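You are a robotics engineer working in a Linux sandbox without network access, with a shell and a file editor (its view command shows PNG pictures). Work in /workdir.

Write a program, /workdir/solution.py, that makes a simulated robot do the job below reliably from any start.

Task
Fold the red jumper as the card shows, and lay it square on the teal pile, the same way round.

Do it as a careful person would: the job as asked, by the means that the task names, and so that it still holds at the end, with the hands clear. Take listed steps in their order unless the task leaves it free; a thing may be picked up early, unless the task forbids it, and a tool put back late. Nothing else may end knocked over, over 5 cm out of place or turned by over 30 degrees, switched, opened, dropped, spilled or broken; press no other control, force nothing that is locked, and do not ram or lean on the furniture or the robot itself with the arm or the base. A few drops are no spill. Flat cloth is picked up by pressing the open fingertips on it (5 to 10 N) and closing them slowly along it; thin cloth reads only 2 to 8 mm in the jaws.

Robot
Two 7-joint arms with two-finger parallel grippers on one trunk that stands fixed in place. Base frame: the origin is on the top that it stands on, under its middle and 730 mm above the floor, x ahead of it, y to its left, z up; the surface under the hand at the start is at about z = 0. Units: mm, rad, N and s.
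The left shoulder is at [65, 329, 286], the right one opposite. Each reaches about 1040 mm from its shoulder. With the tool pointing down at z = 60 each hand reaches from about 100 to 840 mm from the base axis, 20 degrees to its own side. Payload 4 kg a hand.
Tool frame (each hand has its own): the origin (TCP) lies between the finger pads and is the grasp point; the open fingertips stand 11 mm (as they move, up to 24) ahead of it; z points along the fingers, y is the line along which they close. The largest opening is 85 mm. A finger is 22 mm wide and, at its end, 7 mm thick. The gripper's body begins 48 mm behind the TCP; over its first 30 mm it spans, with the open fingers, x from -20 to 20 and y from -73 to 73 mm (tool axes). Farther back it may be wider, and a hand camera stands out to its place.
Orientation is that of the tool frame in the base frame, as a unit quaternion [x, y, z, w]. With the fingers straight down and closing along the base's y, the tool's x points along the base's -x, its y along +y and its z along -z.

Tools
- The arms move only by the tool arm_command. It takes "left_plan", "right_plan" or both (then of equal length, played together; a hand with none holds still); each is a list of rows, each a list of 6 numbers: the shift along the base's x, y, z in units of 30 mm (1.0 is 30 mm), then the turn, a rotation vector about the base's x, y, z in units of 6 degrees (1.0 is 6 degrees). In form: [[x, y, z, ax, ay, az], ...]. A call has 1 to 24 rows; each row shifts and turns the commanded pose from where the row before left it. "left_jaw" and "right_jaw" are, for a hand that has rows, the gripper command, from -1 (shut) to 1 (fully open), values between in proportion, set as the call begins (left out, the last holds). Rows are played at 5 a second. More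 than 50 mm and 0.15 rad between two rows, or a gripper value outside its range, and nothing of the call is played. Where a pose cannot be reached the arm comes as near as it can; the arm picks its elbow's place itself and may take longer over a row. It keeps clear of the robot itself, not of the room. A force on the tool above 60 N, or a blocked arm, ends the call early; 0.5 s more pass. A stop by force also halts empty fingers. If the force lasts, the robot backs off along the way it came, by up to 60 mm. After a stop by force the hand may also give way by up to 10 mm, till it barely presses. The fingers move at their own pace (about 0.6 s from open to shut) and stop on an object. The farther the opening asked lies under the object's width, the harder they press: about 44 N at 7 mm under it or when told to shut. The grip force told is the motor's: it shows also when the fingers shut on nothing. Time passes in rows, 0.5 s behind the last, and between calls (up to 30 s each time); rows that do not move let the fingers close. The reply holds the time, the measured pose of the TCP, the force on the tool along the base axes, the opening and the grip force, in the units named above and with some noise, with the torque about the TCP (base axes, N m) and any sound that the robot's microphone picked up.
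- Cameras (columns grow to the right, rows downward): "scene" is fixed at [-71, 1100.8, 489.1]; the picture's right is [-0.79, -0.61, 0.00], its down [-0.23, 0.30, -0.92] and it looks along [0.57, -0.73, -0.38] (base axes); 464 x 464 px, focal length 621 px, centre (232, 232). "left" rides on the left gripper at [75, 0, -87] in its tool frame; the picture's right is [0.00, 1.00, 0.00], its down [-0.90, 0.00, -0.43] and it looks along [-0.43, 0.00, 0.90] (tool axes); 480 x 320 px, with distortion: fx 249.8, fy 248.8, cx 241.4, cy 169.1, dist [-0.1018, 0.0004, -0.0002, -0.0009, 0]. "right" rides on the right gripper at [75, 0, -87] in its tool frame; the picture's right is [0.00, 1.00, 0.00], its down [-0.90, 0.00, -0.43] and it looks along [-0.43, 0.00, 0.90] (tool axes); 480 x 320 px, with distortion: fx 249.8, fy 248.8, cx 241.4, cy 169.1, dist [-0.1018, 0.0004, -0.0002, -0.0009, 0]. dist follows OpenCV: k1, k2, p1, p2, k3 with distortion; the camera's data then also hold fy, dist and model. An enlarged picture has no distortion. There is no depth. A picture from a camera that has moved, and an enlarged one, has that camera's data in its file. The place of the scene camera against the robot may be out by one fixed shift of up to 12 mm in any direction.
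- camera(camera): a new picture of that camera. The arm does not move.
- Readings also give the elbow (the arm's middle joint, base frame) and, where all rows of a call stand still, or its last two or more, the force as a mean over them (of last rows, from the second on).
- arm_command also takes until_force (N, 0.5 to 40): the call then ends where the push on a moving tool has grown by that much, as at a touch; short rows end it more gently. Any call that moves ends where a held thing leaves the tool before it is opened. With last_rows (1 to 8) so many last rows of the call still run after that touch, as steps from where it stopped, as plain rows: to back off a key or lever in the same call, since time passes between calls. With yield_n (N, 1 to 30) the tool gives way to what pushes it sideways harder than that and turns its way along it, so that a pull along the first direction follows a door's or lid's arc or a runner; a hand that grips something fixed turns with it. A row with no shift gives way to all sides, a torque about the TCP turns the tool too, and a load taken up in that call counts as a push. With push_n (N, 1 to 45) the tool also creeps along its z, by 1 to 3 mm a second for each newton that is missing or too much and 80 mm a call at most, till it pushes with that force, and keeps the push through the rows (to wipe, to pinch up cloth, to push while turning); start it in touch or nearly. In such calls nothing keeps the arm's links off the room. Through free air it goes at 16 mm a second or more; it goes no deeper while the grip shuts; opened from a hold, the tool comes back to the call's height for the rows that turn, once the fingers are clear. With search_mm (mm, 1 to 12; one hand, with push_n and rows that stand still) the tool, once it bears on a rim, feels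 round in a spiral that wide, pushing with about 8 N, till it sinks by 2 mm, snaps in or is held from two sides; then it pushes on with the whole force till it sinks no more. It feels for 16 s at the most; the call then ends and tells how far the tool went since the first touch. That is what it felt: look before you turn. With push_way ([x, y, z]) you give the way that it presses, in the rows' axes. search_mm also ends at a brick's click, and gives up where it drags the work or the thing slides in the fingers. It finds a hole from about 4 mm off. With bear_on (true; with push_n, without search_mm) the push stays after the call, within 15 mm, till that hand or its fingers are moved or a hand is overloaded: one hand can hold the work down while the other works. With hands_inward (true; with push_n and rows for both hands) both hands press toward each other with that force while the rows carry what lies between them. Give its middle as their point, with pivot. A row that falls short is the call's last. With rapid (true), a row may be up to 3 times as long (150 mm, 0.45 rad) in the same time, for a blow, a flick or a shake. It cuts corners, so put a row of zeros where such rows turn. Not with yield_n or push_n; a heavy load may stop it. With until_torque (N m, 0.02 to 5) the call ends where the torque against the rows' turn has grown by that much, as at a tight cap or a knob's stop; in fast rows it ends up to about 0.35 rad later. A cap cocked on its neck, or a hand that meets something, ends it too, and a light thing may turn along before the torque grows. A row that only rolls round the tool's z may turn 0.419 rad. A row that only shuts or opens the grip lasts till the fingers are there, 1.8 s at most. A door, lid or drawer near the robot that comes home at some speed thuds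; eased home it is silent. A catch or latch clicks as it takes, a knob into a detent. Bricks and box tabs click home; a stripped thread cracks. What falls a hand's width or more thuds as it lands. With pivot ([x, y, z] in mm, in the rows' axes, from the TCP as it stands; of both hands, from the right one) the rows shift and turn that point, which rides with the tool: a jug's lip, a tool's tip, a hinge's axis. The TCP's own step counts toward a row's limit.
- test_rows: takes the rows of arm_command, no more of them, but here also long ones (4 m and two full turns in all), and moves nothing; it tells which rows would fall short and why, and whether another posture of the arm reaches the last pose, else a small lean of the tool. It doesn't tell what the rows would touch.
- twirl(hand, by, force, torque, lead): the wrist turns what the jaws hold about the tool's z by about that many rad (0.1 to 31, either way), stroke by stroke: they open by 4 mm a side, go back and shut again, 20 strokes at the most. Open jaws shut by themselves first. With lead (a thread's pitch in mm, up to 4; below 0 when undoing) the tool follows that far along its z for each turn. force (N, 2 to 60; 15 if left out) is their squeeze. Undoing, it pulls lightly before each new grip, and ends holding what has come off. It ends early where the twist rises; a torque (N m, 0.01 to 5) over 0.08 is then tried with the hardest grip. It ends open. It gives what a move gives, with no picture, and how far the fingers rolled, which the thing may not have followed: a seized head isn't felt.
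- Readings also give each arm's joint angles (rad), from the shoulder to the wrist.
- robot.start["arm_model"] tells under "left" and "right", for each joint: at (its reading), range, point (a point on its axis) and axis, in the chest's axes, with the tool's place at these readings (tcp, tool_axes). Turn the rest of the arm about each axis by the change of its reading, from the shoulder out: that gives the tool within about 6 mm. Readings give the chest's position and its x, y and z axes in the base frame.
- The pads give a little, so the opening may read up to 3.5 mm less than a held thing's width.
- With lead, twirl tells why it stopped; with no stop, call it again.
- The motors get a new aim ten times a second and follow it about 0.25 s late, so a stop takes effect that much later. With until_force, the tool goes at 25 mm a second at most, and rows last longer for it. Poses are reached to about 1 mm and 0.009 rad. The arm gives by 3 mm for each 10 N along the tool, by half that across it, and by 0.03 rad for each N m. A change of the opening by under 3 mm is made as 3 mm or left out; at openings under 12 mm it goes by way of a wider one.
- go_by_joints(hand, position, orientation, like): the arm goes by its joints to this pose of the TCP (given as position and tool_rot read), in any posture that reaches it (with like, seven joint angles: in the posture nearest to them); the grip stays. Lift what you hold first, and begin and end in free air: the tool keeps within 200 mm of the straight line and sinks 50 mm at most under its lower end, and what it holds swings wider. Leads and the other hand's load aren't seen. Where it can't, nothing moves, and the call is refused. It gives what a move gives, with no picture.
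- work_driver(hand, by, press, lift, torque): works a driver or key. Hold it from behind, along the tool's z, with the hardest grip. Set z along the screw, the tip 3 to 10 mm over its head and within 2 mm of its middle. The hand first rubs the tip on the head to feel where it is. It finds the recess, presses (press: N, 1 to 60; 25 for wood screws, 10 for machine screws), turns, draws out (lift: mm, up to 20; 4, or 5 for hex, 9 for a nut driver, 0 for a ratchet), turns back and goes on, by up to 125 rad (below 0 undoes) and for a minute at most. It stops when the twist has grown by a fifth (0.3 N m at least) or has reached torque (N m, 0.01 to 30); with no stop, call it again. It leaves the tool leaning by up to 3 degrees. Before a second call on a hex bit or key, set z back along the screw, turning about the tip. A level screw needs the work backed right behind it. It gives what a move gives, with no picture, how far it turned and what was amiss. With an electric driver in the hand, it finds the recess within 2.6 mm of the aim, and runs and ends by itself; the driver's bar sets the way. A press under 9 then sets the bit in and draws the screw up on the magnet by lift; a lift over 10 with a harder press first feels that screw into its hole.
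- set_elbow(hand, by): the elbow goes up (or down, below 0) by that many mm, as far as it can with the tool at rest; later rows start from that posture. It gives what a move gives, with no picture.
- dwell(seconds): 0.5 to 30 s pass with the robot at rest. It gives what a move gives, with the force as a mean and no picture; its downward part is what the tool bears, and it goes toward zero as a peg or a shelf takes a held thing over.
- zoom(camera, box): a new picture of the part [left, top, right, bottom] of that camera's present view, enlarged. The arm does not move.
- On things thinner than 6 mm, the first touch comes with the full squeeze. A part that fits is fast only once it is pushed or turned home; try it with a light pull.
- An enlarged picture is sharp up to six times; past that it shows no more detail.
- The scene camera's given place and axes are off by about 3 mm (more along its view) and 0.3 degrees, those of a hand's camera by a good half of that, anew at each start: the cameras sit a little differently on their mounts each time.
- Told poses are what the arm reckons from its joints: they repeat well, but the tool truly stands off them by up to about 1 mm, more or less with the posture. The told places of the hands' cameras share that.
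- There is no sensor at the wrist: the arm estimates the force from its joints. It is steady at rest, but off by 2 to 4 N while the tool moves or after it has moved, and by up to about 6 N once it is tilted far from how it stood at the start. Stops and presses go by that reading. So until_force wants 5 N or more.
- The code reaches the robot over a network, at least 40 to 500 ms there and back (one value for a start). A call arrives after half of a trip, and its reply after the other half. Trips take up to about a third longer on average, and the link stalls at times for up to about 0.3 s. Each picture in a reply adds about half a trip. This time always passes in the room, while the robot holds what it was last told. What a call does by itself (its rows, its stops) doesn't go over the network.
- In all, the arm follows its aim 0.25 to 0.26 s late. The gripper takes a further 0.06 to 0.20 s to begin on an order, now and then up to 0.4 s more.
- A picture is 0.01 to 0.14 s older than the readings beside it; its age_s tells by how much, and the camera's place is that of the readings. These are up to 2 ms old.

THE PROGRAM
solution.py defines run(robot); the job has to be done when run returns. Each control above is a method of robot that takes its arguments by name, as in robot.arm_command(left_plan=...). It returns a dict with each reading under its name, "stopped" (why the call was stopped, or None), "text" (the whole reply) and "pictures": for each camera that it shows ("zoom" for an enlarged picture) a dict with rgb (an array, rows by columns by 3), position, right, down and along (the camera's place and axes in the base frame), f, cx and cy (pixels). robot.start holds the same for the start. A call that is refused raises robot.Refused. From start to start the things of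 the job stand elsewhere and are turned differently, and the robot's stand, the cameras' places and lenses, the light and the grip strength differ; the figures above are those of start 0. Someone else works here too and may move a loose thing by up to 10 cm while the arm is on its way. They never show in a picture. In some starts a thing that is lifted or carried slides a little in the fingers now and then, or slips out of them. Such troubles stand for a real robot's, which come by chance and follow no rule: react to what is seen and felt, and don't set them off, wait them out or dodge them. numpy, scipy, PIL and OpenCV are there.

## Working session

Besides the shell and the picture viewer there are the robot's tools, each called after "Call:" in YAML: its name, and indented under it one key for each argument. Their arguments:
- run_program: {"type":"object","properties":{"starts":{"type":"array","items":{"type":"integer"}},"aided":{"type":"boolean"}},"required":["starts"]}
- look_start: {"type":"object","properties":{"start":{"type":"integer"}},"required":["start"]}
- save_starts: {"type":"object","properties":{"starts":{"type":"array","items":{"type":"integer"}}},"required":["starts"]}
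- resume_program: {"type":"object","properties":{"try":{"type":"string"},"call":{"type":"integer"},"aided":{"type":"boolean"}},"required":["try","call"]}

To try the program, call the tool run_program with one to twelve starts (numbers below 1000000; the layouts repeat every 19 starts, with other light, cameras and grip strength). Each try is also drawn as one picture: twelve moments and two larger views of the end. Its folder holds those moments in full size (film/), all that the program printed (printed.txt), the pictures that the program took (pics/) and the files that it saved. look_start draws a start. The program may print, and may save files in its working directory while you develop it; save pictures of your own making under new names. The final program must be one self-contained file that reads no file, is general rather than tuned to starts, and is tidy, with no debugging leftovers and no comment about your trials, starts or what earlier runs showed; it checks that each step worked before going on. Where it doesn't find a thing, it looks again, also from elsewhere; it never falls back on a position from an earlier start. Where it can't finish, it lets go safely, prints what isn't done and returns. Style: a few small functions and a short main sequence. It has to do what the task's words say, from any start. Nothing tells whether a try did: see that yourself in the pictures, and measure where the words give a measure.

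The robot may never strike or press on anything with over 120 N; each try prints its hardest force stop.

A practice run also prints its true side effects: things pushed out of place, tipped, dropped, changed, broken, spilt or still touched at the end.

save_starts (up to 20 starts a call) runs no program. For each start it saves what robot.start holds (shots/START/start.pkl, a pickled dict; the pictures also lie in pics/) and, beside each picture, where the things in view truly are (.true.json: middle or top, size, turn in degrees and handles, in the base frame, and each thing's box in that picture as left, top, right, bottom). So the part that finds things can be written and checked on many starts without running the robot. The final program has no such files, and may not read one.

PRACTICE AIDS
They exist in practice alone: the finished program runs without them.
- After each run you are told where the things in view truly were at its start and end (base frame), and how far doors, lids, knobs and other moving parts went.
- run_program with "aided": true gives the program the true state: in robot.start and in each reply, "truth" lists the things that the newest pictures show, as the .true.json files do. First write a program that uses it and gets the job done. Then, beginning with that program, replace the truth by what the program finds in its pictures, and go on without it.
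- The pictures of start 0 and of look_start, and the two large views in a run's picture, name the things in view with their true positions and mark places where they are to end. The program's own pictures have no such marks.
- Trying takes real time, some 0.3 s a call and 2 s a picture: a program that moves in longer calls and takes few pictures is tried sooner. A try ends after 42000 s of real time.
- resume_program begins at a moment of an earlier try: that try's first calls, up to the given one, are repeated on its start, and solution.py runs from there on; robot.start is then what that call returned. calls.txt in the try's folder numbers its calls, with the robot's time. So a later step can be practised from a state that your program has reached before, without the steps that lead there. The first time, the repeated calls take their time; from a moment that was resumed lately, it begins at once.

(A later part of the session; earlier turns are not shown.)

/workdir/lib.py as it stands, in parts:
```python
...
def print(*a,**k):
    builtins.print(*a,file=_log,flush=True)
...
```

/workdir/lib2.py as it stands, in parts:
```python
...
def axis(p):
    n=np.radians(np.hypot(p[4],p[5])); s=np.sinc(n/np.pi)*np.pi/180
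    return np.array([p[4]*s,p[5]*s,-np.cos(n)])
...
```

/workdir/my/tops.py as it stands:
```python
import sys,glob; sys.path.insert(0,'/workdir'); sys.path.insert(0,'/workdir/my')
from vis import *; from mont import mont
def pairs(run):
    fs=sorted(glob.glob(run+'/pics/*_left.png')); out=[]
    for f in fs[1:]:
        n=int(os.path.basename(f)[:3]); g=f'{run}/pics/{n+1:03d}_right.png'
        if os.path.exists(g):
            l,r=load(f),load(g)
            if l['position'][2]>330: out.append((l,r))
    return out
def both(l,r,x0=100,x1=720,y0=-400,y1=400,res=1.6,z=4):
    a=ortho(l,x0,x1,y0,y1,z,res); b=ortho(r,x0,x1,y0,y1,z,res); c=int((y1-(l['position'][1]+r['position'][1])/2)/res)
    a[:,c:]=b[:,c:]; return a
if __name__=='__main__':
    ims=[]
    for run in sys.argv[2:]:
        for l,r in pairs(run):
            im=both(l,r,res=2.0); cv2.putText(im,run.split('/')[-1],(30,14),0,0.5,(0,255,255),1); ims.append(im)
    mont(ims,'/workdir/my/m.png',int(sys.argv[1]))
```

View /workdir/my/m.png

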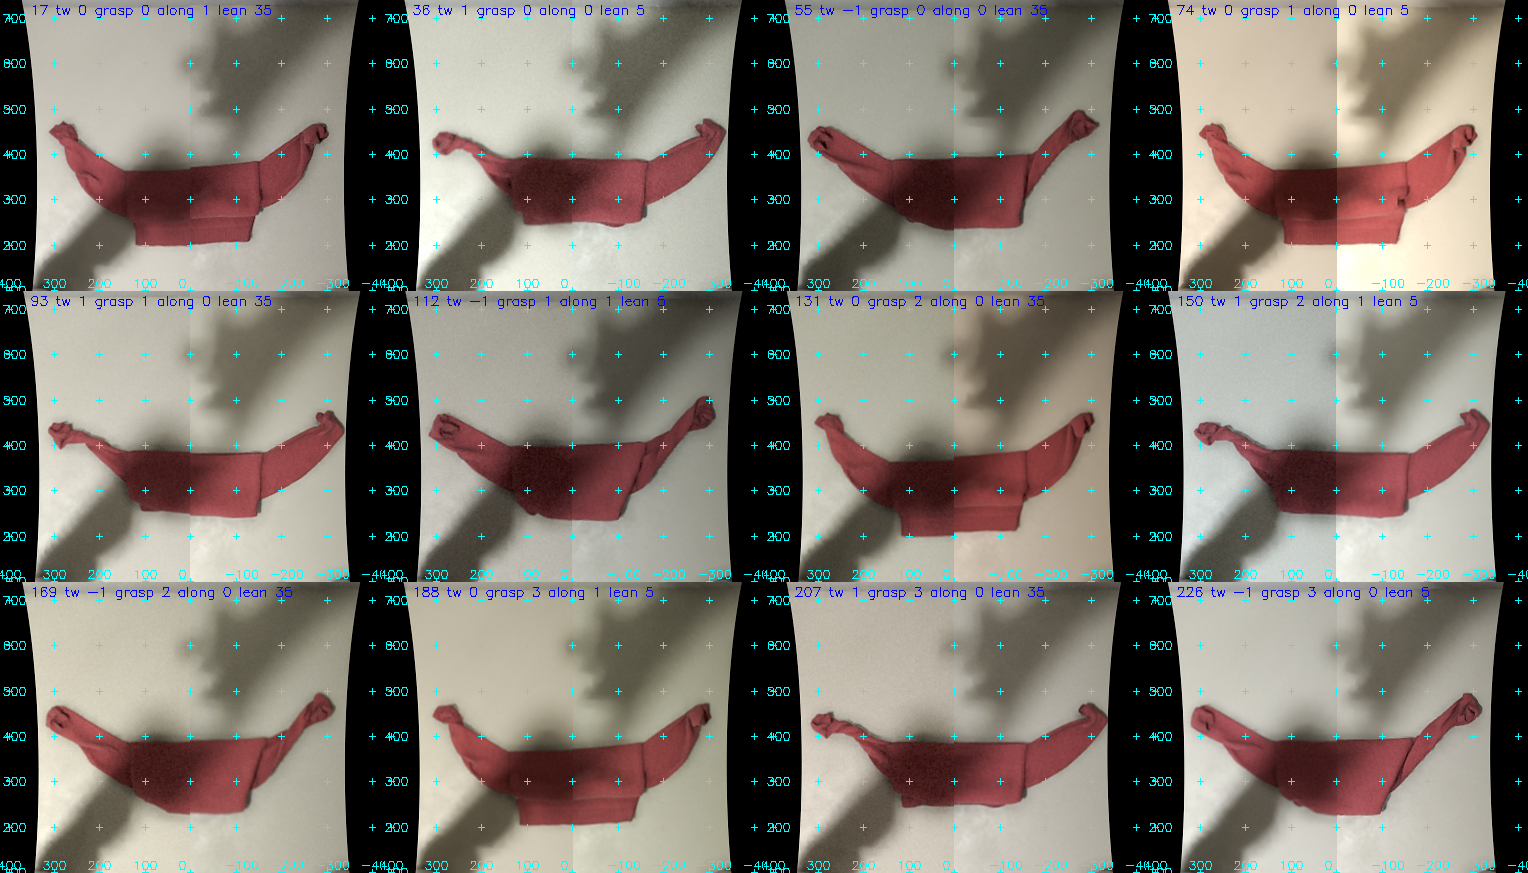

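```bash
cd /workdir && ONLY="17 74 131 188 36 55" BOX="(200,740,-380,380)" RES=2 python3 my/stage.py 4 013 look2 look3
```

```text
(no output)
```

View /workdir/my/m.png

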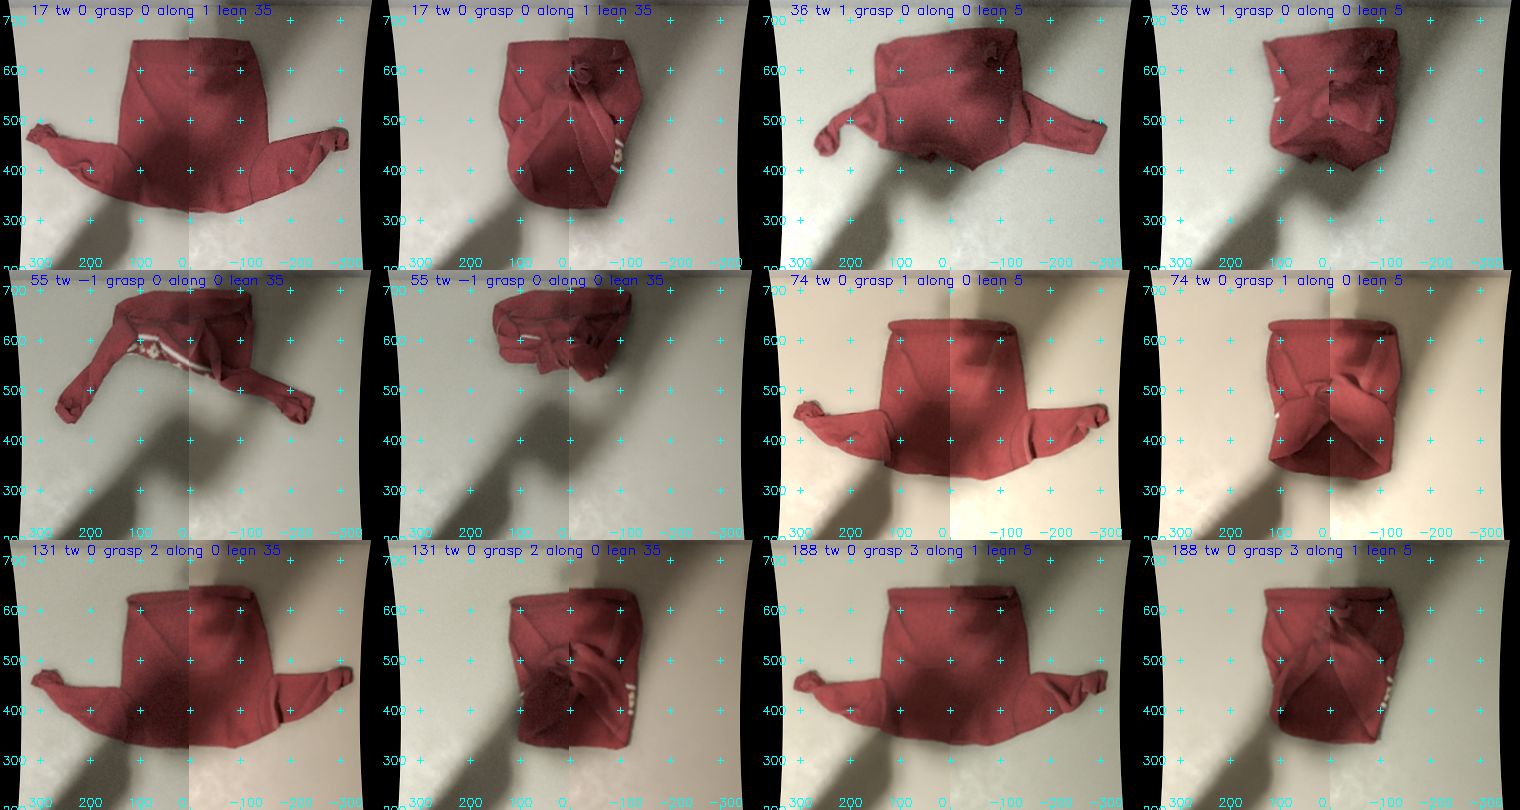

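```bash
cd /workdir
ONLY="17 131" BOX="(280,700,-360,360)" RES=0.75 python3 my/stage.py 1 013 look2; cat my/tops.py; python3 -c "
import json;print(open('/workdir/runs/013_start17/calls.txt').read()[:1500])"
```

```text
import sys,glob; sys.path.insert(0,'/workdir'); sys.path.insert(0,'/workdir/my')
from vis import *; from mont import mont
def pairs(run):
    fs=sorted(glob.glob(run+'/pics/*_left.png')); out=[]
    for f in fs[1:]:
        n=int(os.path.basename(f)[:3]); g=f'{run}/pics/{n+1:03d}_right.png'
        if os.path.exists(g):
            l,r=load(f),load(g)
            if l['position'][2]>330: out.append((l,r))
    return out
def both(l,r,x0=100,x1=720,y0=-400,y1=400,res=1.6,z=4):
    a=ortho(l,x0,x1,y0,y1,z,res); b=ortho(r,x0,x1,y0,y1,z,res); c=int((y1-(l['position'][1]+r['position'][1])/2)/res)
    a[:,c:]=b[:,c:]; return a
if __name__=='__main__':
    ims=[]
    for run in sys.argv[2:]:
        for l,r in pairs(run):
            im=both(l,r,res=2.0); cv2.putText(im,run.split('/')[-1],(30,14),0,0.5,(0,255,255),1); ims.append(im)
    mont(ims,'/workdir/my/m.png',int(sys.argv[1]))
1 9.4 s go_by_joints
2 17.4 s go_by_joints
3 21.3 s arm_command
4 22.4 s arm_command
5 23.7 s arm_command
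6 27.8 s arm_command
7 31.4 s arm_command
8 32.8 s arm_command
9 35.5 s arm_command
10 35.7 s camera
11 36.0 s camera
12 38.8 s arm_command
13 40.1 s arm_command
14 41.8 s arm_command
15 45.3 s arm_command
16 46.6 s arm_command
17 50.5 s arm_command
18 50.7 s camera
19 51.0 s camera
20 54.4 s arm_command
21 59.5 s arm_command
22 60.8 s arm_command
23 62.1 s arm_command
24 65.4 s arm_command
25 66.7 s arm_command
26 69.7 s arm_command
27 72.8 s arm_command
28 74.2 s arm_command
29 77.6 s arm_command
30 81.7 s arm_command
31 85.5 s go_by_joints
32 85.7 s camera
33 86.0 s camera
34 89.5 s arm_command
35 92.0 s arm_command
36 93.6 s arm_command
37 94.9 s arm_command
38 96.3 s arm_command
39 98.3 s arm_command
40 99.6 s arm_command
41 101.5 s arm_command
42 104.2 s arm_command
43 108.7 s arm_command
44 111.4 s go_by_joints
45 111.6 s camera
46 111.9 s camera
```

View /workdir/my/m.png

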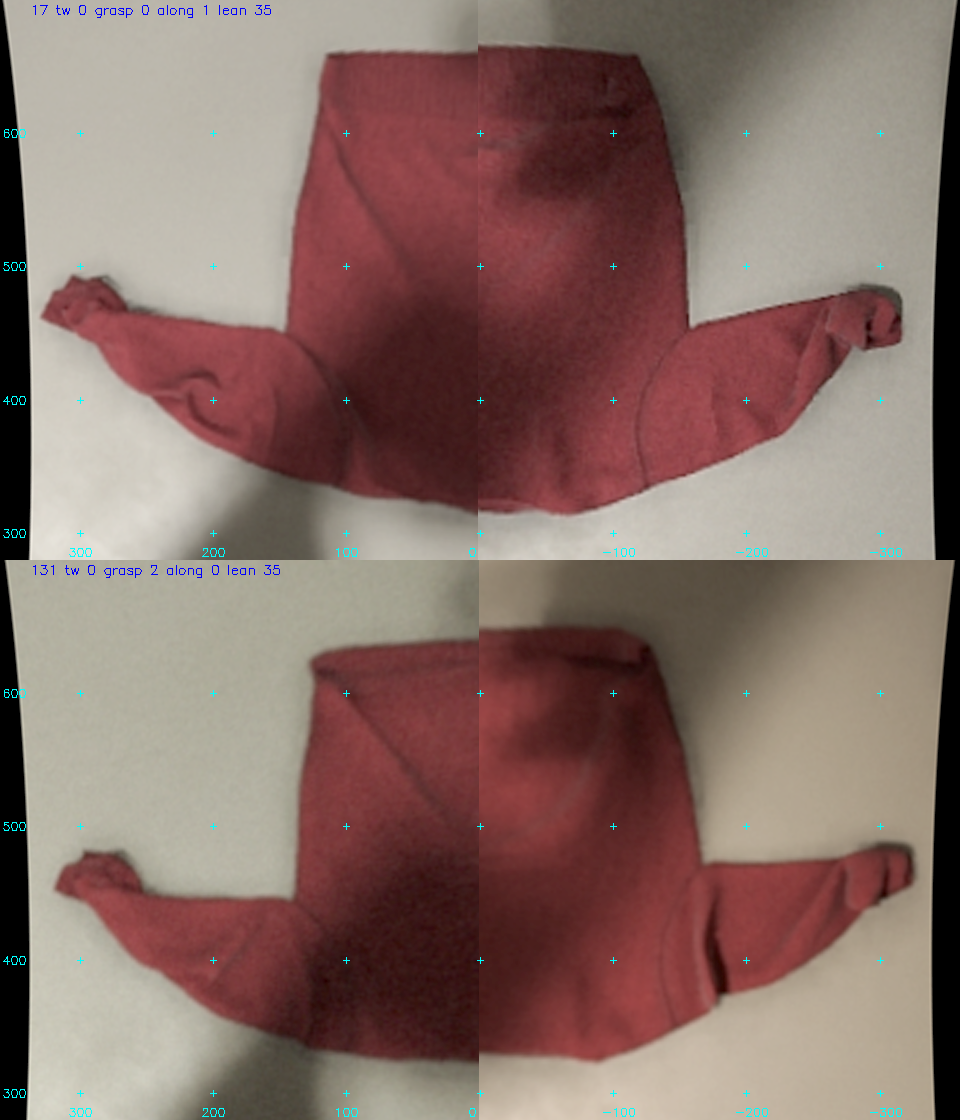

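View /workdir/runs/013_start131/film.png

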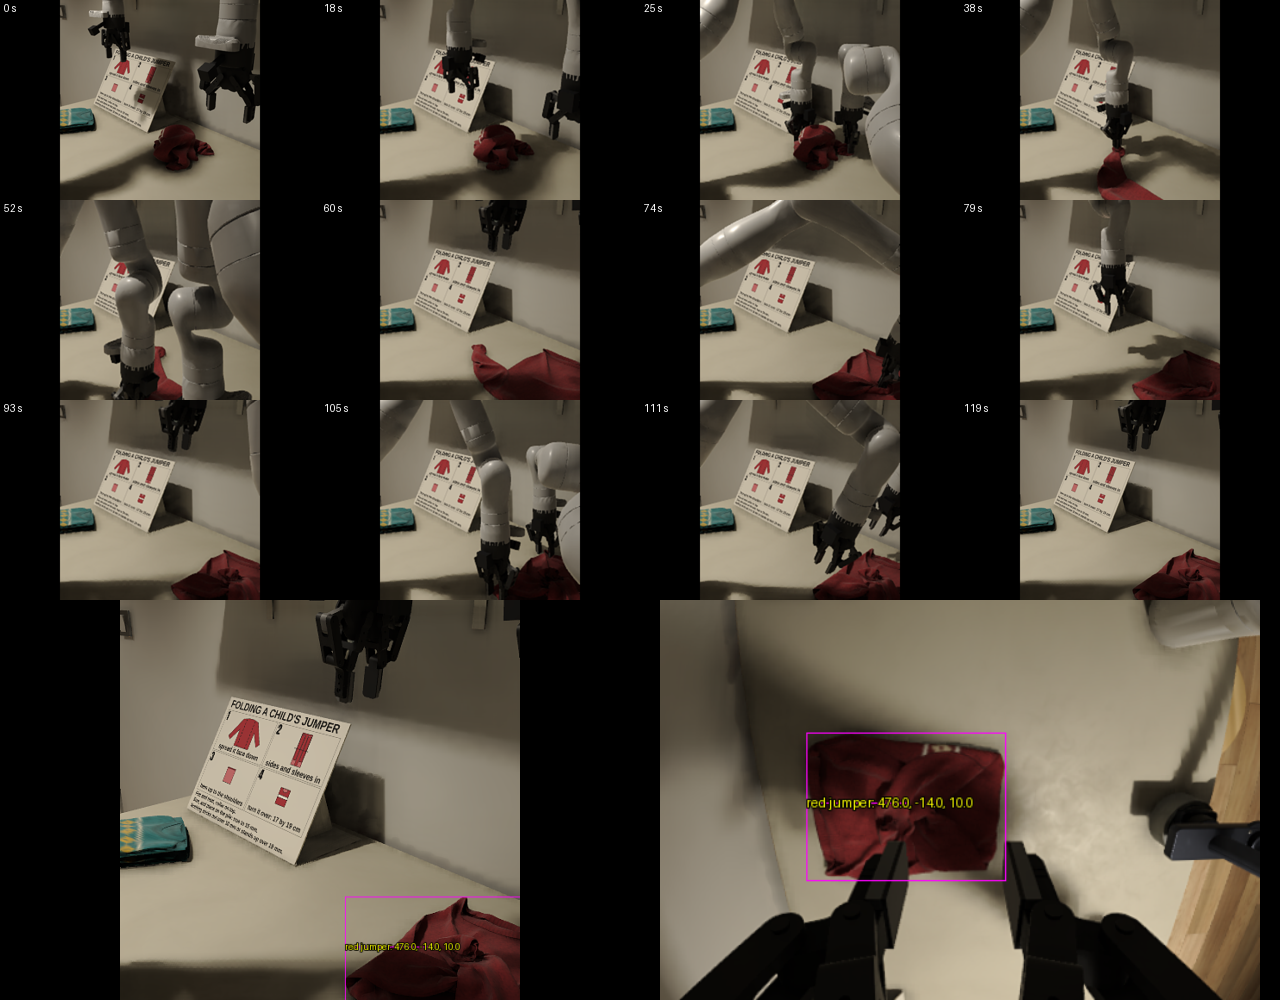

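```bash
cd /workdir && cat old/exp10.py | cut -c1-260; BOX="(180,640,-300,300)" RES=1.6 python3 my/stage.py 4 012 look3; cp my/m.png my/m1.png;  BOX="(180,640,-300,300)" RES=1.6 python3 my/stage.py 4 012 side:0
```

```text
import sys; sys.path.insert(0,'/workdir')
from lib2 import *
def look(b,tag,x=340):
    W={}
    for h in HANDS:
        p=b.pose(h); k=SIDE[h]; up=p.copy(); up[2]=max(p[2],100)
        W[h]=[up,P(np.clip(p[0],300,400),k*max(k*p[1],130),max(p[2],170),90*k),P(x,130*k,380,90*k,0,6*k)]
    b.move(**W,jaw=40); b.log(tag); b.tidy()
    pics=[b.pic('left'), b.pic('right')]; b.pic('scene'); return pics,b.truth()
def pinch(b,G,W=40,shift=None):
    b.move(**{h:[P(G[h][0],G[h][1],min(b.pose(h)[2],150),*G[h][3:]),G[h]+P(0,0,50)] for h in G},jaw=W)
    b.move(**G,step=25,far=732); b.log('down')
    if shift is None: b.hold(list(G),1,jaw=0)
    else: b.move(**{h:[G[h]+P(*shift,0),G[h]+P(*shift,1)] for h in G},jaw=0,step=12,far=732)
    b.log('shut'); b.truth()
def grip(xy,inward,heading,W,tilt=0,side=(0,0),z=0.):
    lean=tilt*unit(inward)+np.array(side)
    p=at(xy,z+(W/2+7)*np.sin(np.radians(abs(tilt)))+11*np.sin(np.radians(np.hypot(*side))),heading,lean)
    p[:3]+=(TIP-tip(W))*axis(p); return p
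def release(b,hands,W=30):
    b.hold(hands,1,jaw=W); b.log('open')
def hem_frame(pts,F):
    for _ in range(2):
        q=F.loc(pts); a,c=edge(q,0,1,-100,-40),edge(q,0,1,40,100); u=(a+c)/2
        l,r=edge(q,1,1,u-16,u-6),edge(q,1,-1,u-16,u-6)
        F=Frame(F.w(u-355,(l+r)/2),F.a+np.degrees(np.arctan2(a-c,140)))
    return F
def arc(src,dst,z1,rise,heading,lean0,lean1,n=6):
    out=[]
    for f in np.linspace(0,1,n+1)[1:]:
        c=(1-np.cos(np.pi*f))/2
        out.append(at(src+(dst-src)*c,z1*c+rise*np.sin(np.pi*f),heading,np.array(lean0)*(1-c)+np.array(lean1)*c))
    return out
def run(robot):
    b=Arms(robot); t=b.truth(); V=((START-17)//19)%12
    method='ABD'[V%3]; sync=(V//3)%2; big=V//6; s_sh=[135,115,95][(V+V//3)%3]; print('variant',method,'sync',sync,'big',big,'shoulder',s_sh)
    oc=np.array(t['own_corners']); c=np.array(t['centre'])
    b.joints('right',P(380,-100,200,0)); b.joints('left',P(400,300,200,0))
    G={}
    for h,q in zip(HANDS,oc[:2]):
        d=(q-c)[:2]; d/=np.linalg.norm(d)
        G[h]=grip(q[:2]-12*d,0,ang(d),30,z=1)
    pinch(b,G,30)
    def both(*way,hd=90,**kw):
        b.move(left=[P(x,s,z,hd) for x,s,z in way],right=[P(x,-s,z,-hd) for x,s,z in way],**kw)
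    b.move(left=[G['left']+P(-20,0,100),P(400,330,200,90),P(370,335,350,90)],right=[G['right']+P(-30,-30,100),P(400,-100,200,-60),P(370,-335,350,-90)]); b.log('up'); b.logq()
    both((300,335,276),(330,335,176),(450,320,66),(540,280,16)); b.log('laid')
    release(b,HANDS,40)
    pics,t=look(b,'look1')
    pts=red_points(pics); mid=np.median(pts[:,1]); pts=pts[abs(pts[:,1]-mid)<180]
    hem={h:pts[np.argmax(pts@[-1,0.6*SIDE[h]])] for h in HANDS}; print('hem',hem)
    G={h:grip(hem[h]+[8,-16*SIDE[h]],0,90*SIDE[h],36,z=1) for h in HANDS}
    pinch(b,G,36)
    s=np.linalg.norm(G['left'][:2]-G['right'][:2])/2; x0=(G['left'][0]+G['right'][0])/2
    both((x0+60,s,96),(x0+200,s,170),(x0+320,s,116),(min(x0+400,660),s,10)); b.log('flipped')
    release(b,HANDS,36)
    pics,t=look(b,'look2')
    pts=red_points(pics); F=hem_frame(pts,Frame((300,0),0)); q=F.loc(pts)
    s=s_sh
    G={h:grip(F.w(edge(q,0,-1,SIDE[h]*(s-8),SIDE[h]*(s+8))+13,SIDE[h]*s),0,0,28,z=1) for h in HANDS}
    pinch(b,G,28)
    b.move(**{h:[P(x,s*SIDE[h],z,0,l,-8*SIDE[h]) for x,z,l in [(380,150,0),(450,375,25),(620,385,50),(620,335,50),(450,185,20),(320,75,-10),(230,10,-25)]] for h in HANDS}); b.log('laid'); b.logq()
    release(b,HANDS,28)
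    pics,t=look(b,'look3')
    pts=red_points(pics); F=hem_frame(pts,Frame((200,0),0)); q=F.loc(pts); print('frame',F.o,F.a,'top',q[:,0].min())
    cuff={}
    for k in (1,-1):
        z=q[(k*q[:,1]>145)&(q[:,0]>200)]
        if len(z)<20: cuff[k]=(320,k*125); continue
        u=z[:,0].max(); outer=edge(q,1,k,u-25,u-10); cuff[k]=(u,outer-21*k); print('cuff',k,cuff[k])
    if method=='B':
        G={h:grip(F.w(cuff[SIDE[h]][0]-8,cuff[SIDE[h]][1]+3*SIDE[h]),F.a+180,F.a+90*SIDE[h],28,z=1) for h in HANDS}
        pinch(b,G,28)
        b.move(**{h:[G[h]+P(-10,0,40),at(F.w(290,120*SIDE[h]),40,G[h][3]),at(F.w(306,118*SIDE[h]),9,G[h][3])] for h in HANDS},step=30)
        release(b,HANDS,24)
        pics,t=look(b,'look3b'); q=F.loc(red_points(pics))
    for k in (1,-1):
        near,far=('left','right') if k>0 else ('right','left')
        inward=F.a-90*k
        e0=edge(q,1,k,45,60)
        uf={'A':340,'B':300,'D':298}[method]; e1=edge(q,1,k,uf-8,uf+8)
        W=36; a0=26; a1=26; W1=W
        if method=='D': a1=max(26,k*e1-137+18); W1=min(84,a1+8)
        print('side',k,e0,e1,a1)
        hd={near:F.a,far:F.a}
        G={near:grip(F.w(52,e0-k*(a0-W/2)),inward,hd[near],W,6,-5*unit(F.a)),far:grip(F.w(uf,e1-k*(a1-W1/2)),inward,hd[far],W1,6)}
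        b.move(**{near:P(G[near][0]+30,G[near][1],170,*G[near][3:]),far:P(440,-k*130,170,hd[far])})
        b.move(**{far:P(G[far][0],G[far][1],120,*G[far][3:])})
        pinch(b,G,{near:W,far:W1},shift=unit(inward)*W/2 if sync else None); b.logq()
        way={}
        for h,u,v in ((near,52,e0-k*a0),(far,uf,e1-k*a1)):
            r=k*v-83; dst=F.w(u,k*(83-r)); src=F.w(u,v)
            way[h]=arc(src,dst,14,r+4,hd[h],G[h][4:],-20*unit(inward)+(0 if h==far else -5)*unit(F.a))
        b.move(**way,step=30); b.log('folded'); b.pic('scene')
        release(b,HANDS,30)
        b.move(**{h:b.pose(h)+P(0,0,100) for h in HANDS})
        b.move(**{far:P(480,-k*160,170,0),near:P(270,k*140,170,0)})
        pics,t=look(b,'side'); q=F.loc(hull_points(pics,6))
        print('edges',[(np.round(edge(q,1,1,u,u+20)),np.round(edge(q,1,-1,u,u+20))) for u in (40,100,160,220,280,325)],'ends',q[:,0].min(),q[:,0].max())
    mid=(edge(q,1,1,330,345)+edge(q,1,-1,330,345))/2; top=q[abs(q[:,1])<60,0].min(); end=edge(q,0,1,-60,60)
    a,W,tilt=[(30,40,8),(52,62,8),(30,44,35),(52,66,30)][V//3]
    G={h:grip(F.w(end-a+W/2,mid+52*SIDE[h]),F.a+180,F.a+90*SIDE[h],W,tilt,-12*SIDE[h]*unit(F.a+90)) for h in HANDS}
    pinch(b,G,W,shift=unit(F.a+180)*W/2 if sync else None); b.logq()
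    u1=top+6+a; r=(end-a-u1)/2
    b.move(**{h:arc(F.w(end-a,mid+52*SIDE[h]),F.w(u1,mid+52*SIDE[h]),22,r*0.85,G[h][3],G[h][4:],10*unit(F.a)-12*SIDE[h]*unit(F.a+90),8) for h in HANDS},step=35); b.log('hem'); b.pic('scene')
    release(b,HANDS,40)
    pics,t=look(b,'hemmed'); q=F.loc(hull_points(pics,10))
    mid=(edge(q,1,1,100,160)+edge(q,1,-1,100,160))/2; end=edge(q,0,1,mid-40,mid+40); print('package',q.min(0),q.max(0),mid,end)
    a,W,tilt=[(35,50,20),(40,60,45)][big]
    G={'left':grip(F.w(end-a+W/2,mid),F.a+180,F.a+90,W,tilt)}
    b.move(right=P(380,-250,280,-90))
    pinch(b,G,W); b.pic('left')
    T=Frame((329,684),-25); hd=T.a+90
    src=F.w(end-a,mid)
    b.move(left=[at(src+[-30,0],70,F.a+90,G['left'][4:]/2),at(src+[-110,0],170,F.a+90),at(src+[-80,20],250,F.a+90)],step=35); b.log('lifted'); b.pic('scene'); b.pic('right'); b.truth()
    b.move(left=[at([360,400],250,hd),at(T.w(95,0),235,hd),at(T.w(85,0),195,hd),at(T.w(20,0),140,hd,15*unit(T.a)),at(T.w(-93+a,0),66,hd,35*unit(T.a))],step=35); b.log('placed'); b.pic('scene'); b.truth()
    release(b,['left'],45)
    p=b.pose('left'); b.move(left=[p+P(*(-40*unit(T.a)),30),p+P(*(-40*unit(T.a)),120),P(330,620,280,hd)],step=35); b.log('end'); b.pic('left'); b.pic('scene'); b.truth()
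```

View /workdir/my/m1.png

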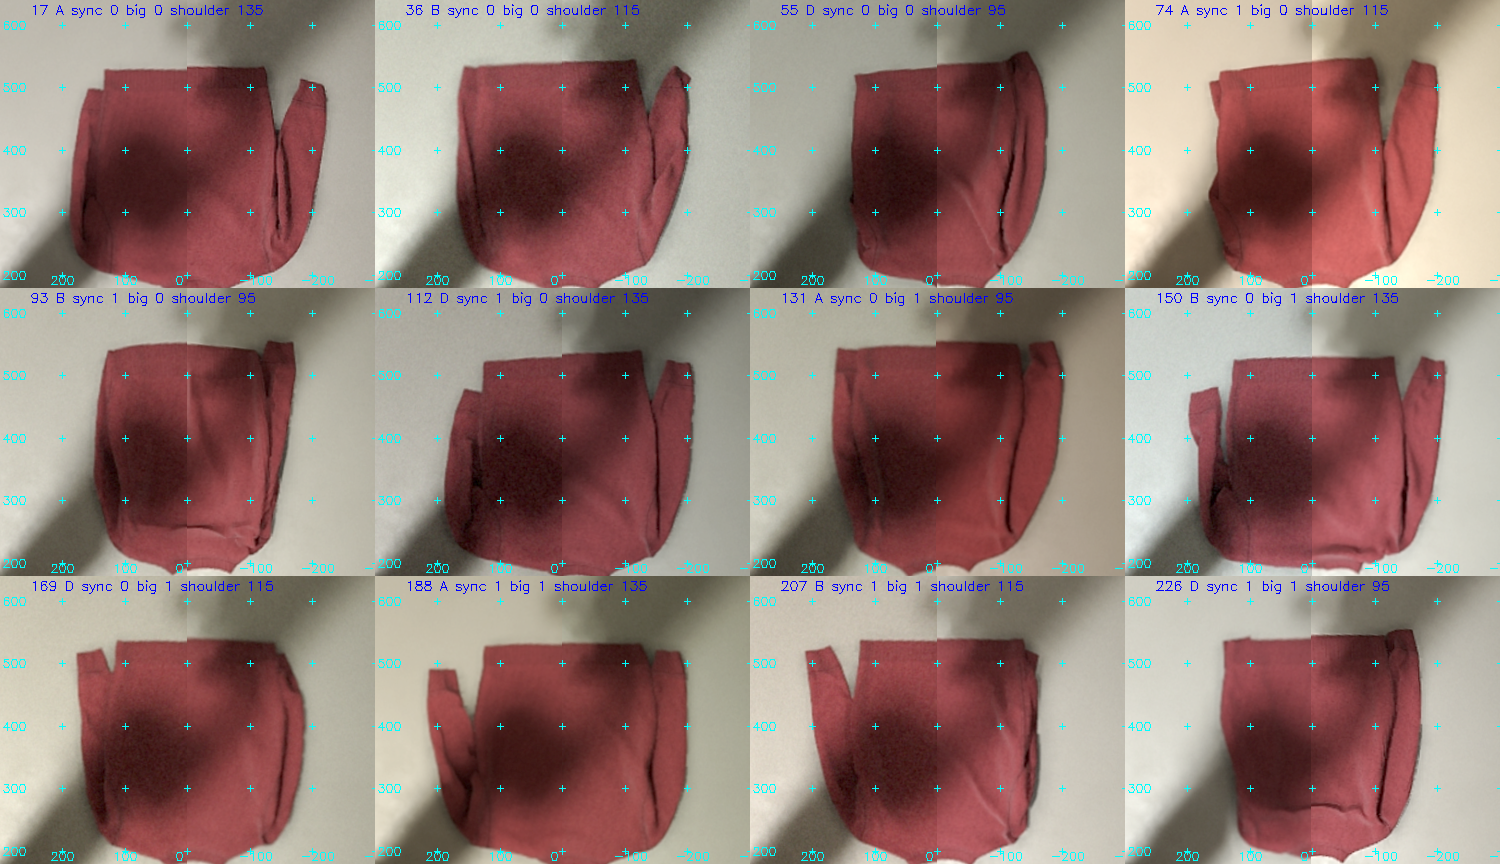

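View /workdir/my/m.png

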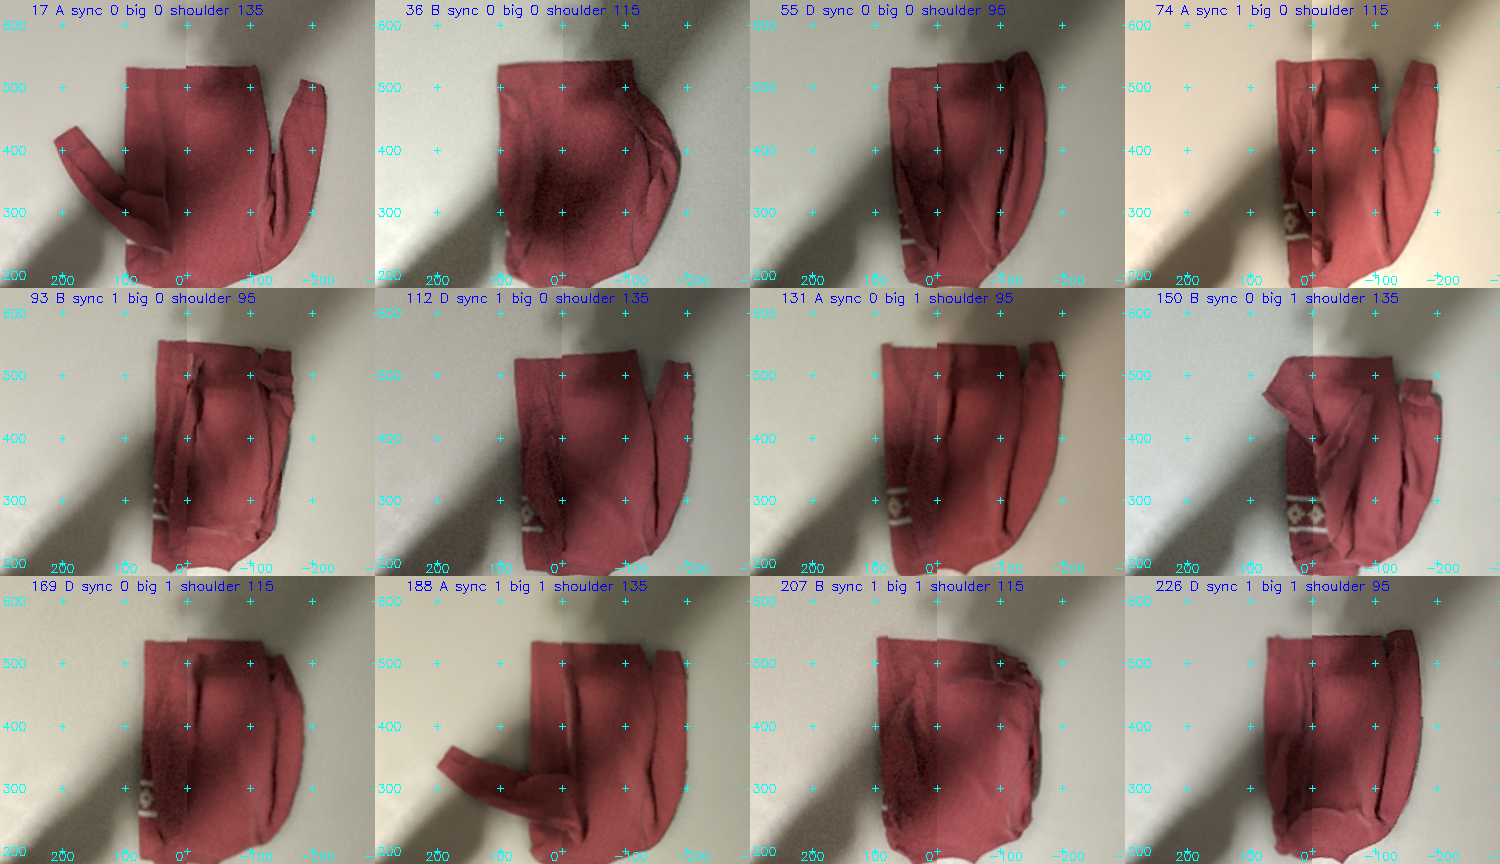

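```bash
cd /workdir
BOX="(-100,640,-450,450)" RES=1.2 ONLY="17" python3 my/stage.py 1 012 look3
```

```text
(no output)
```

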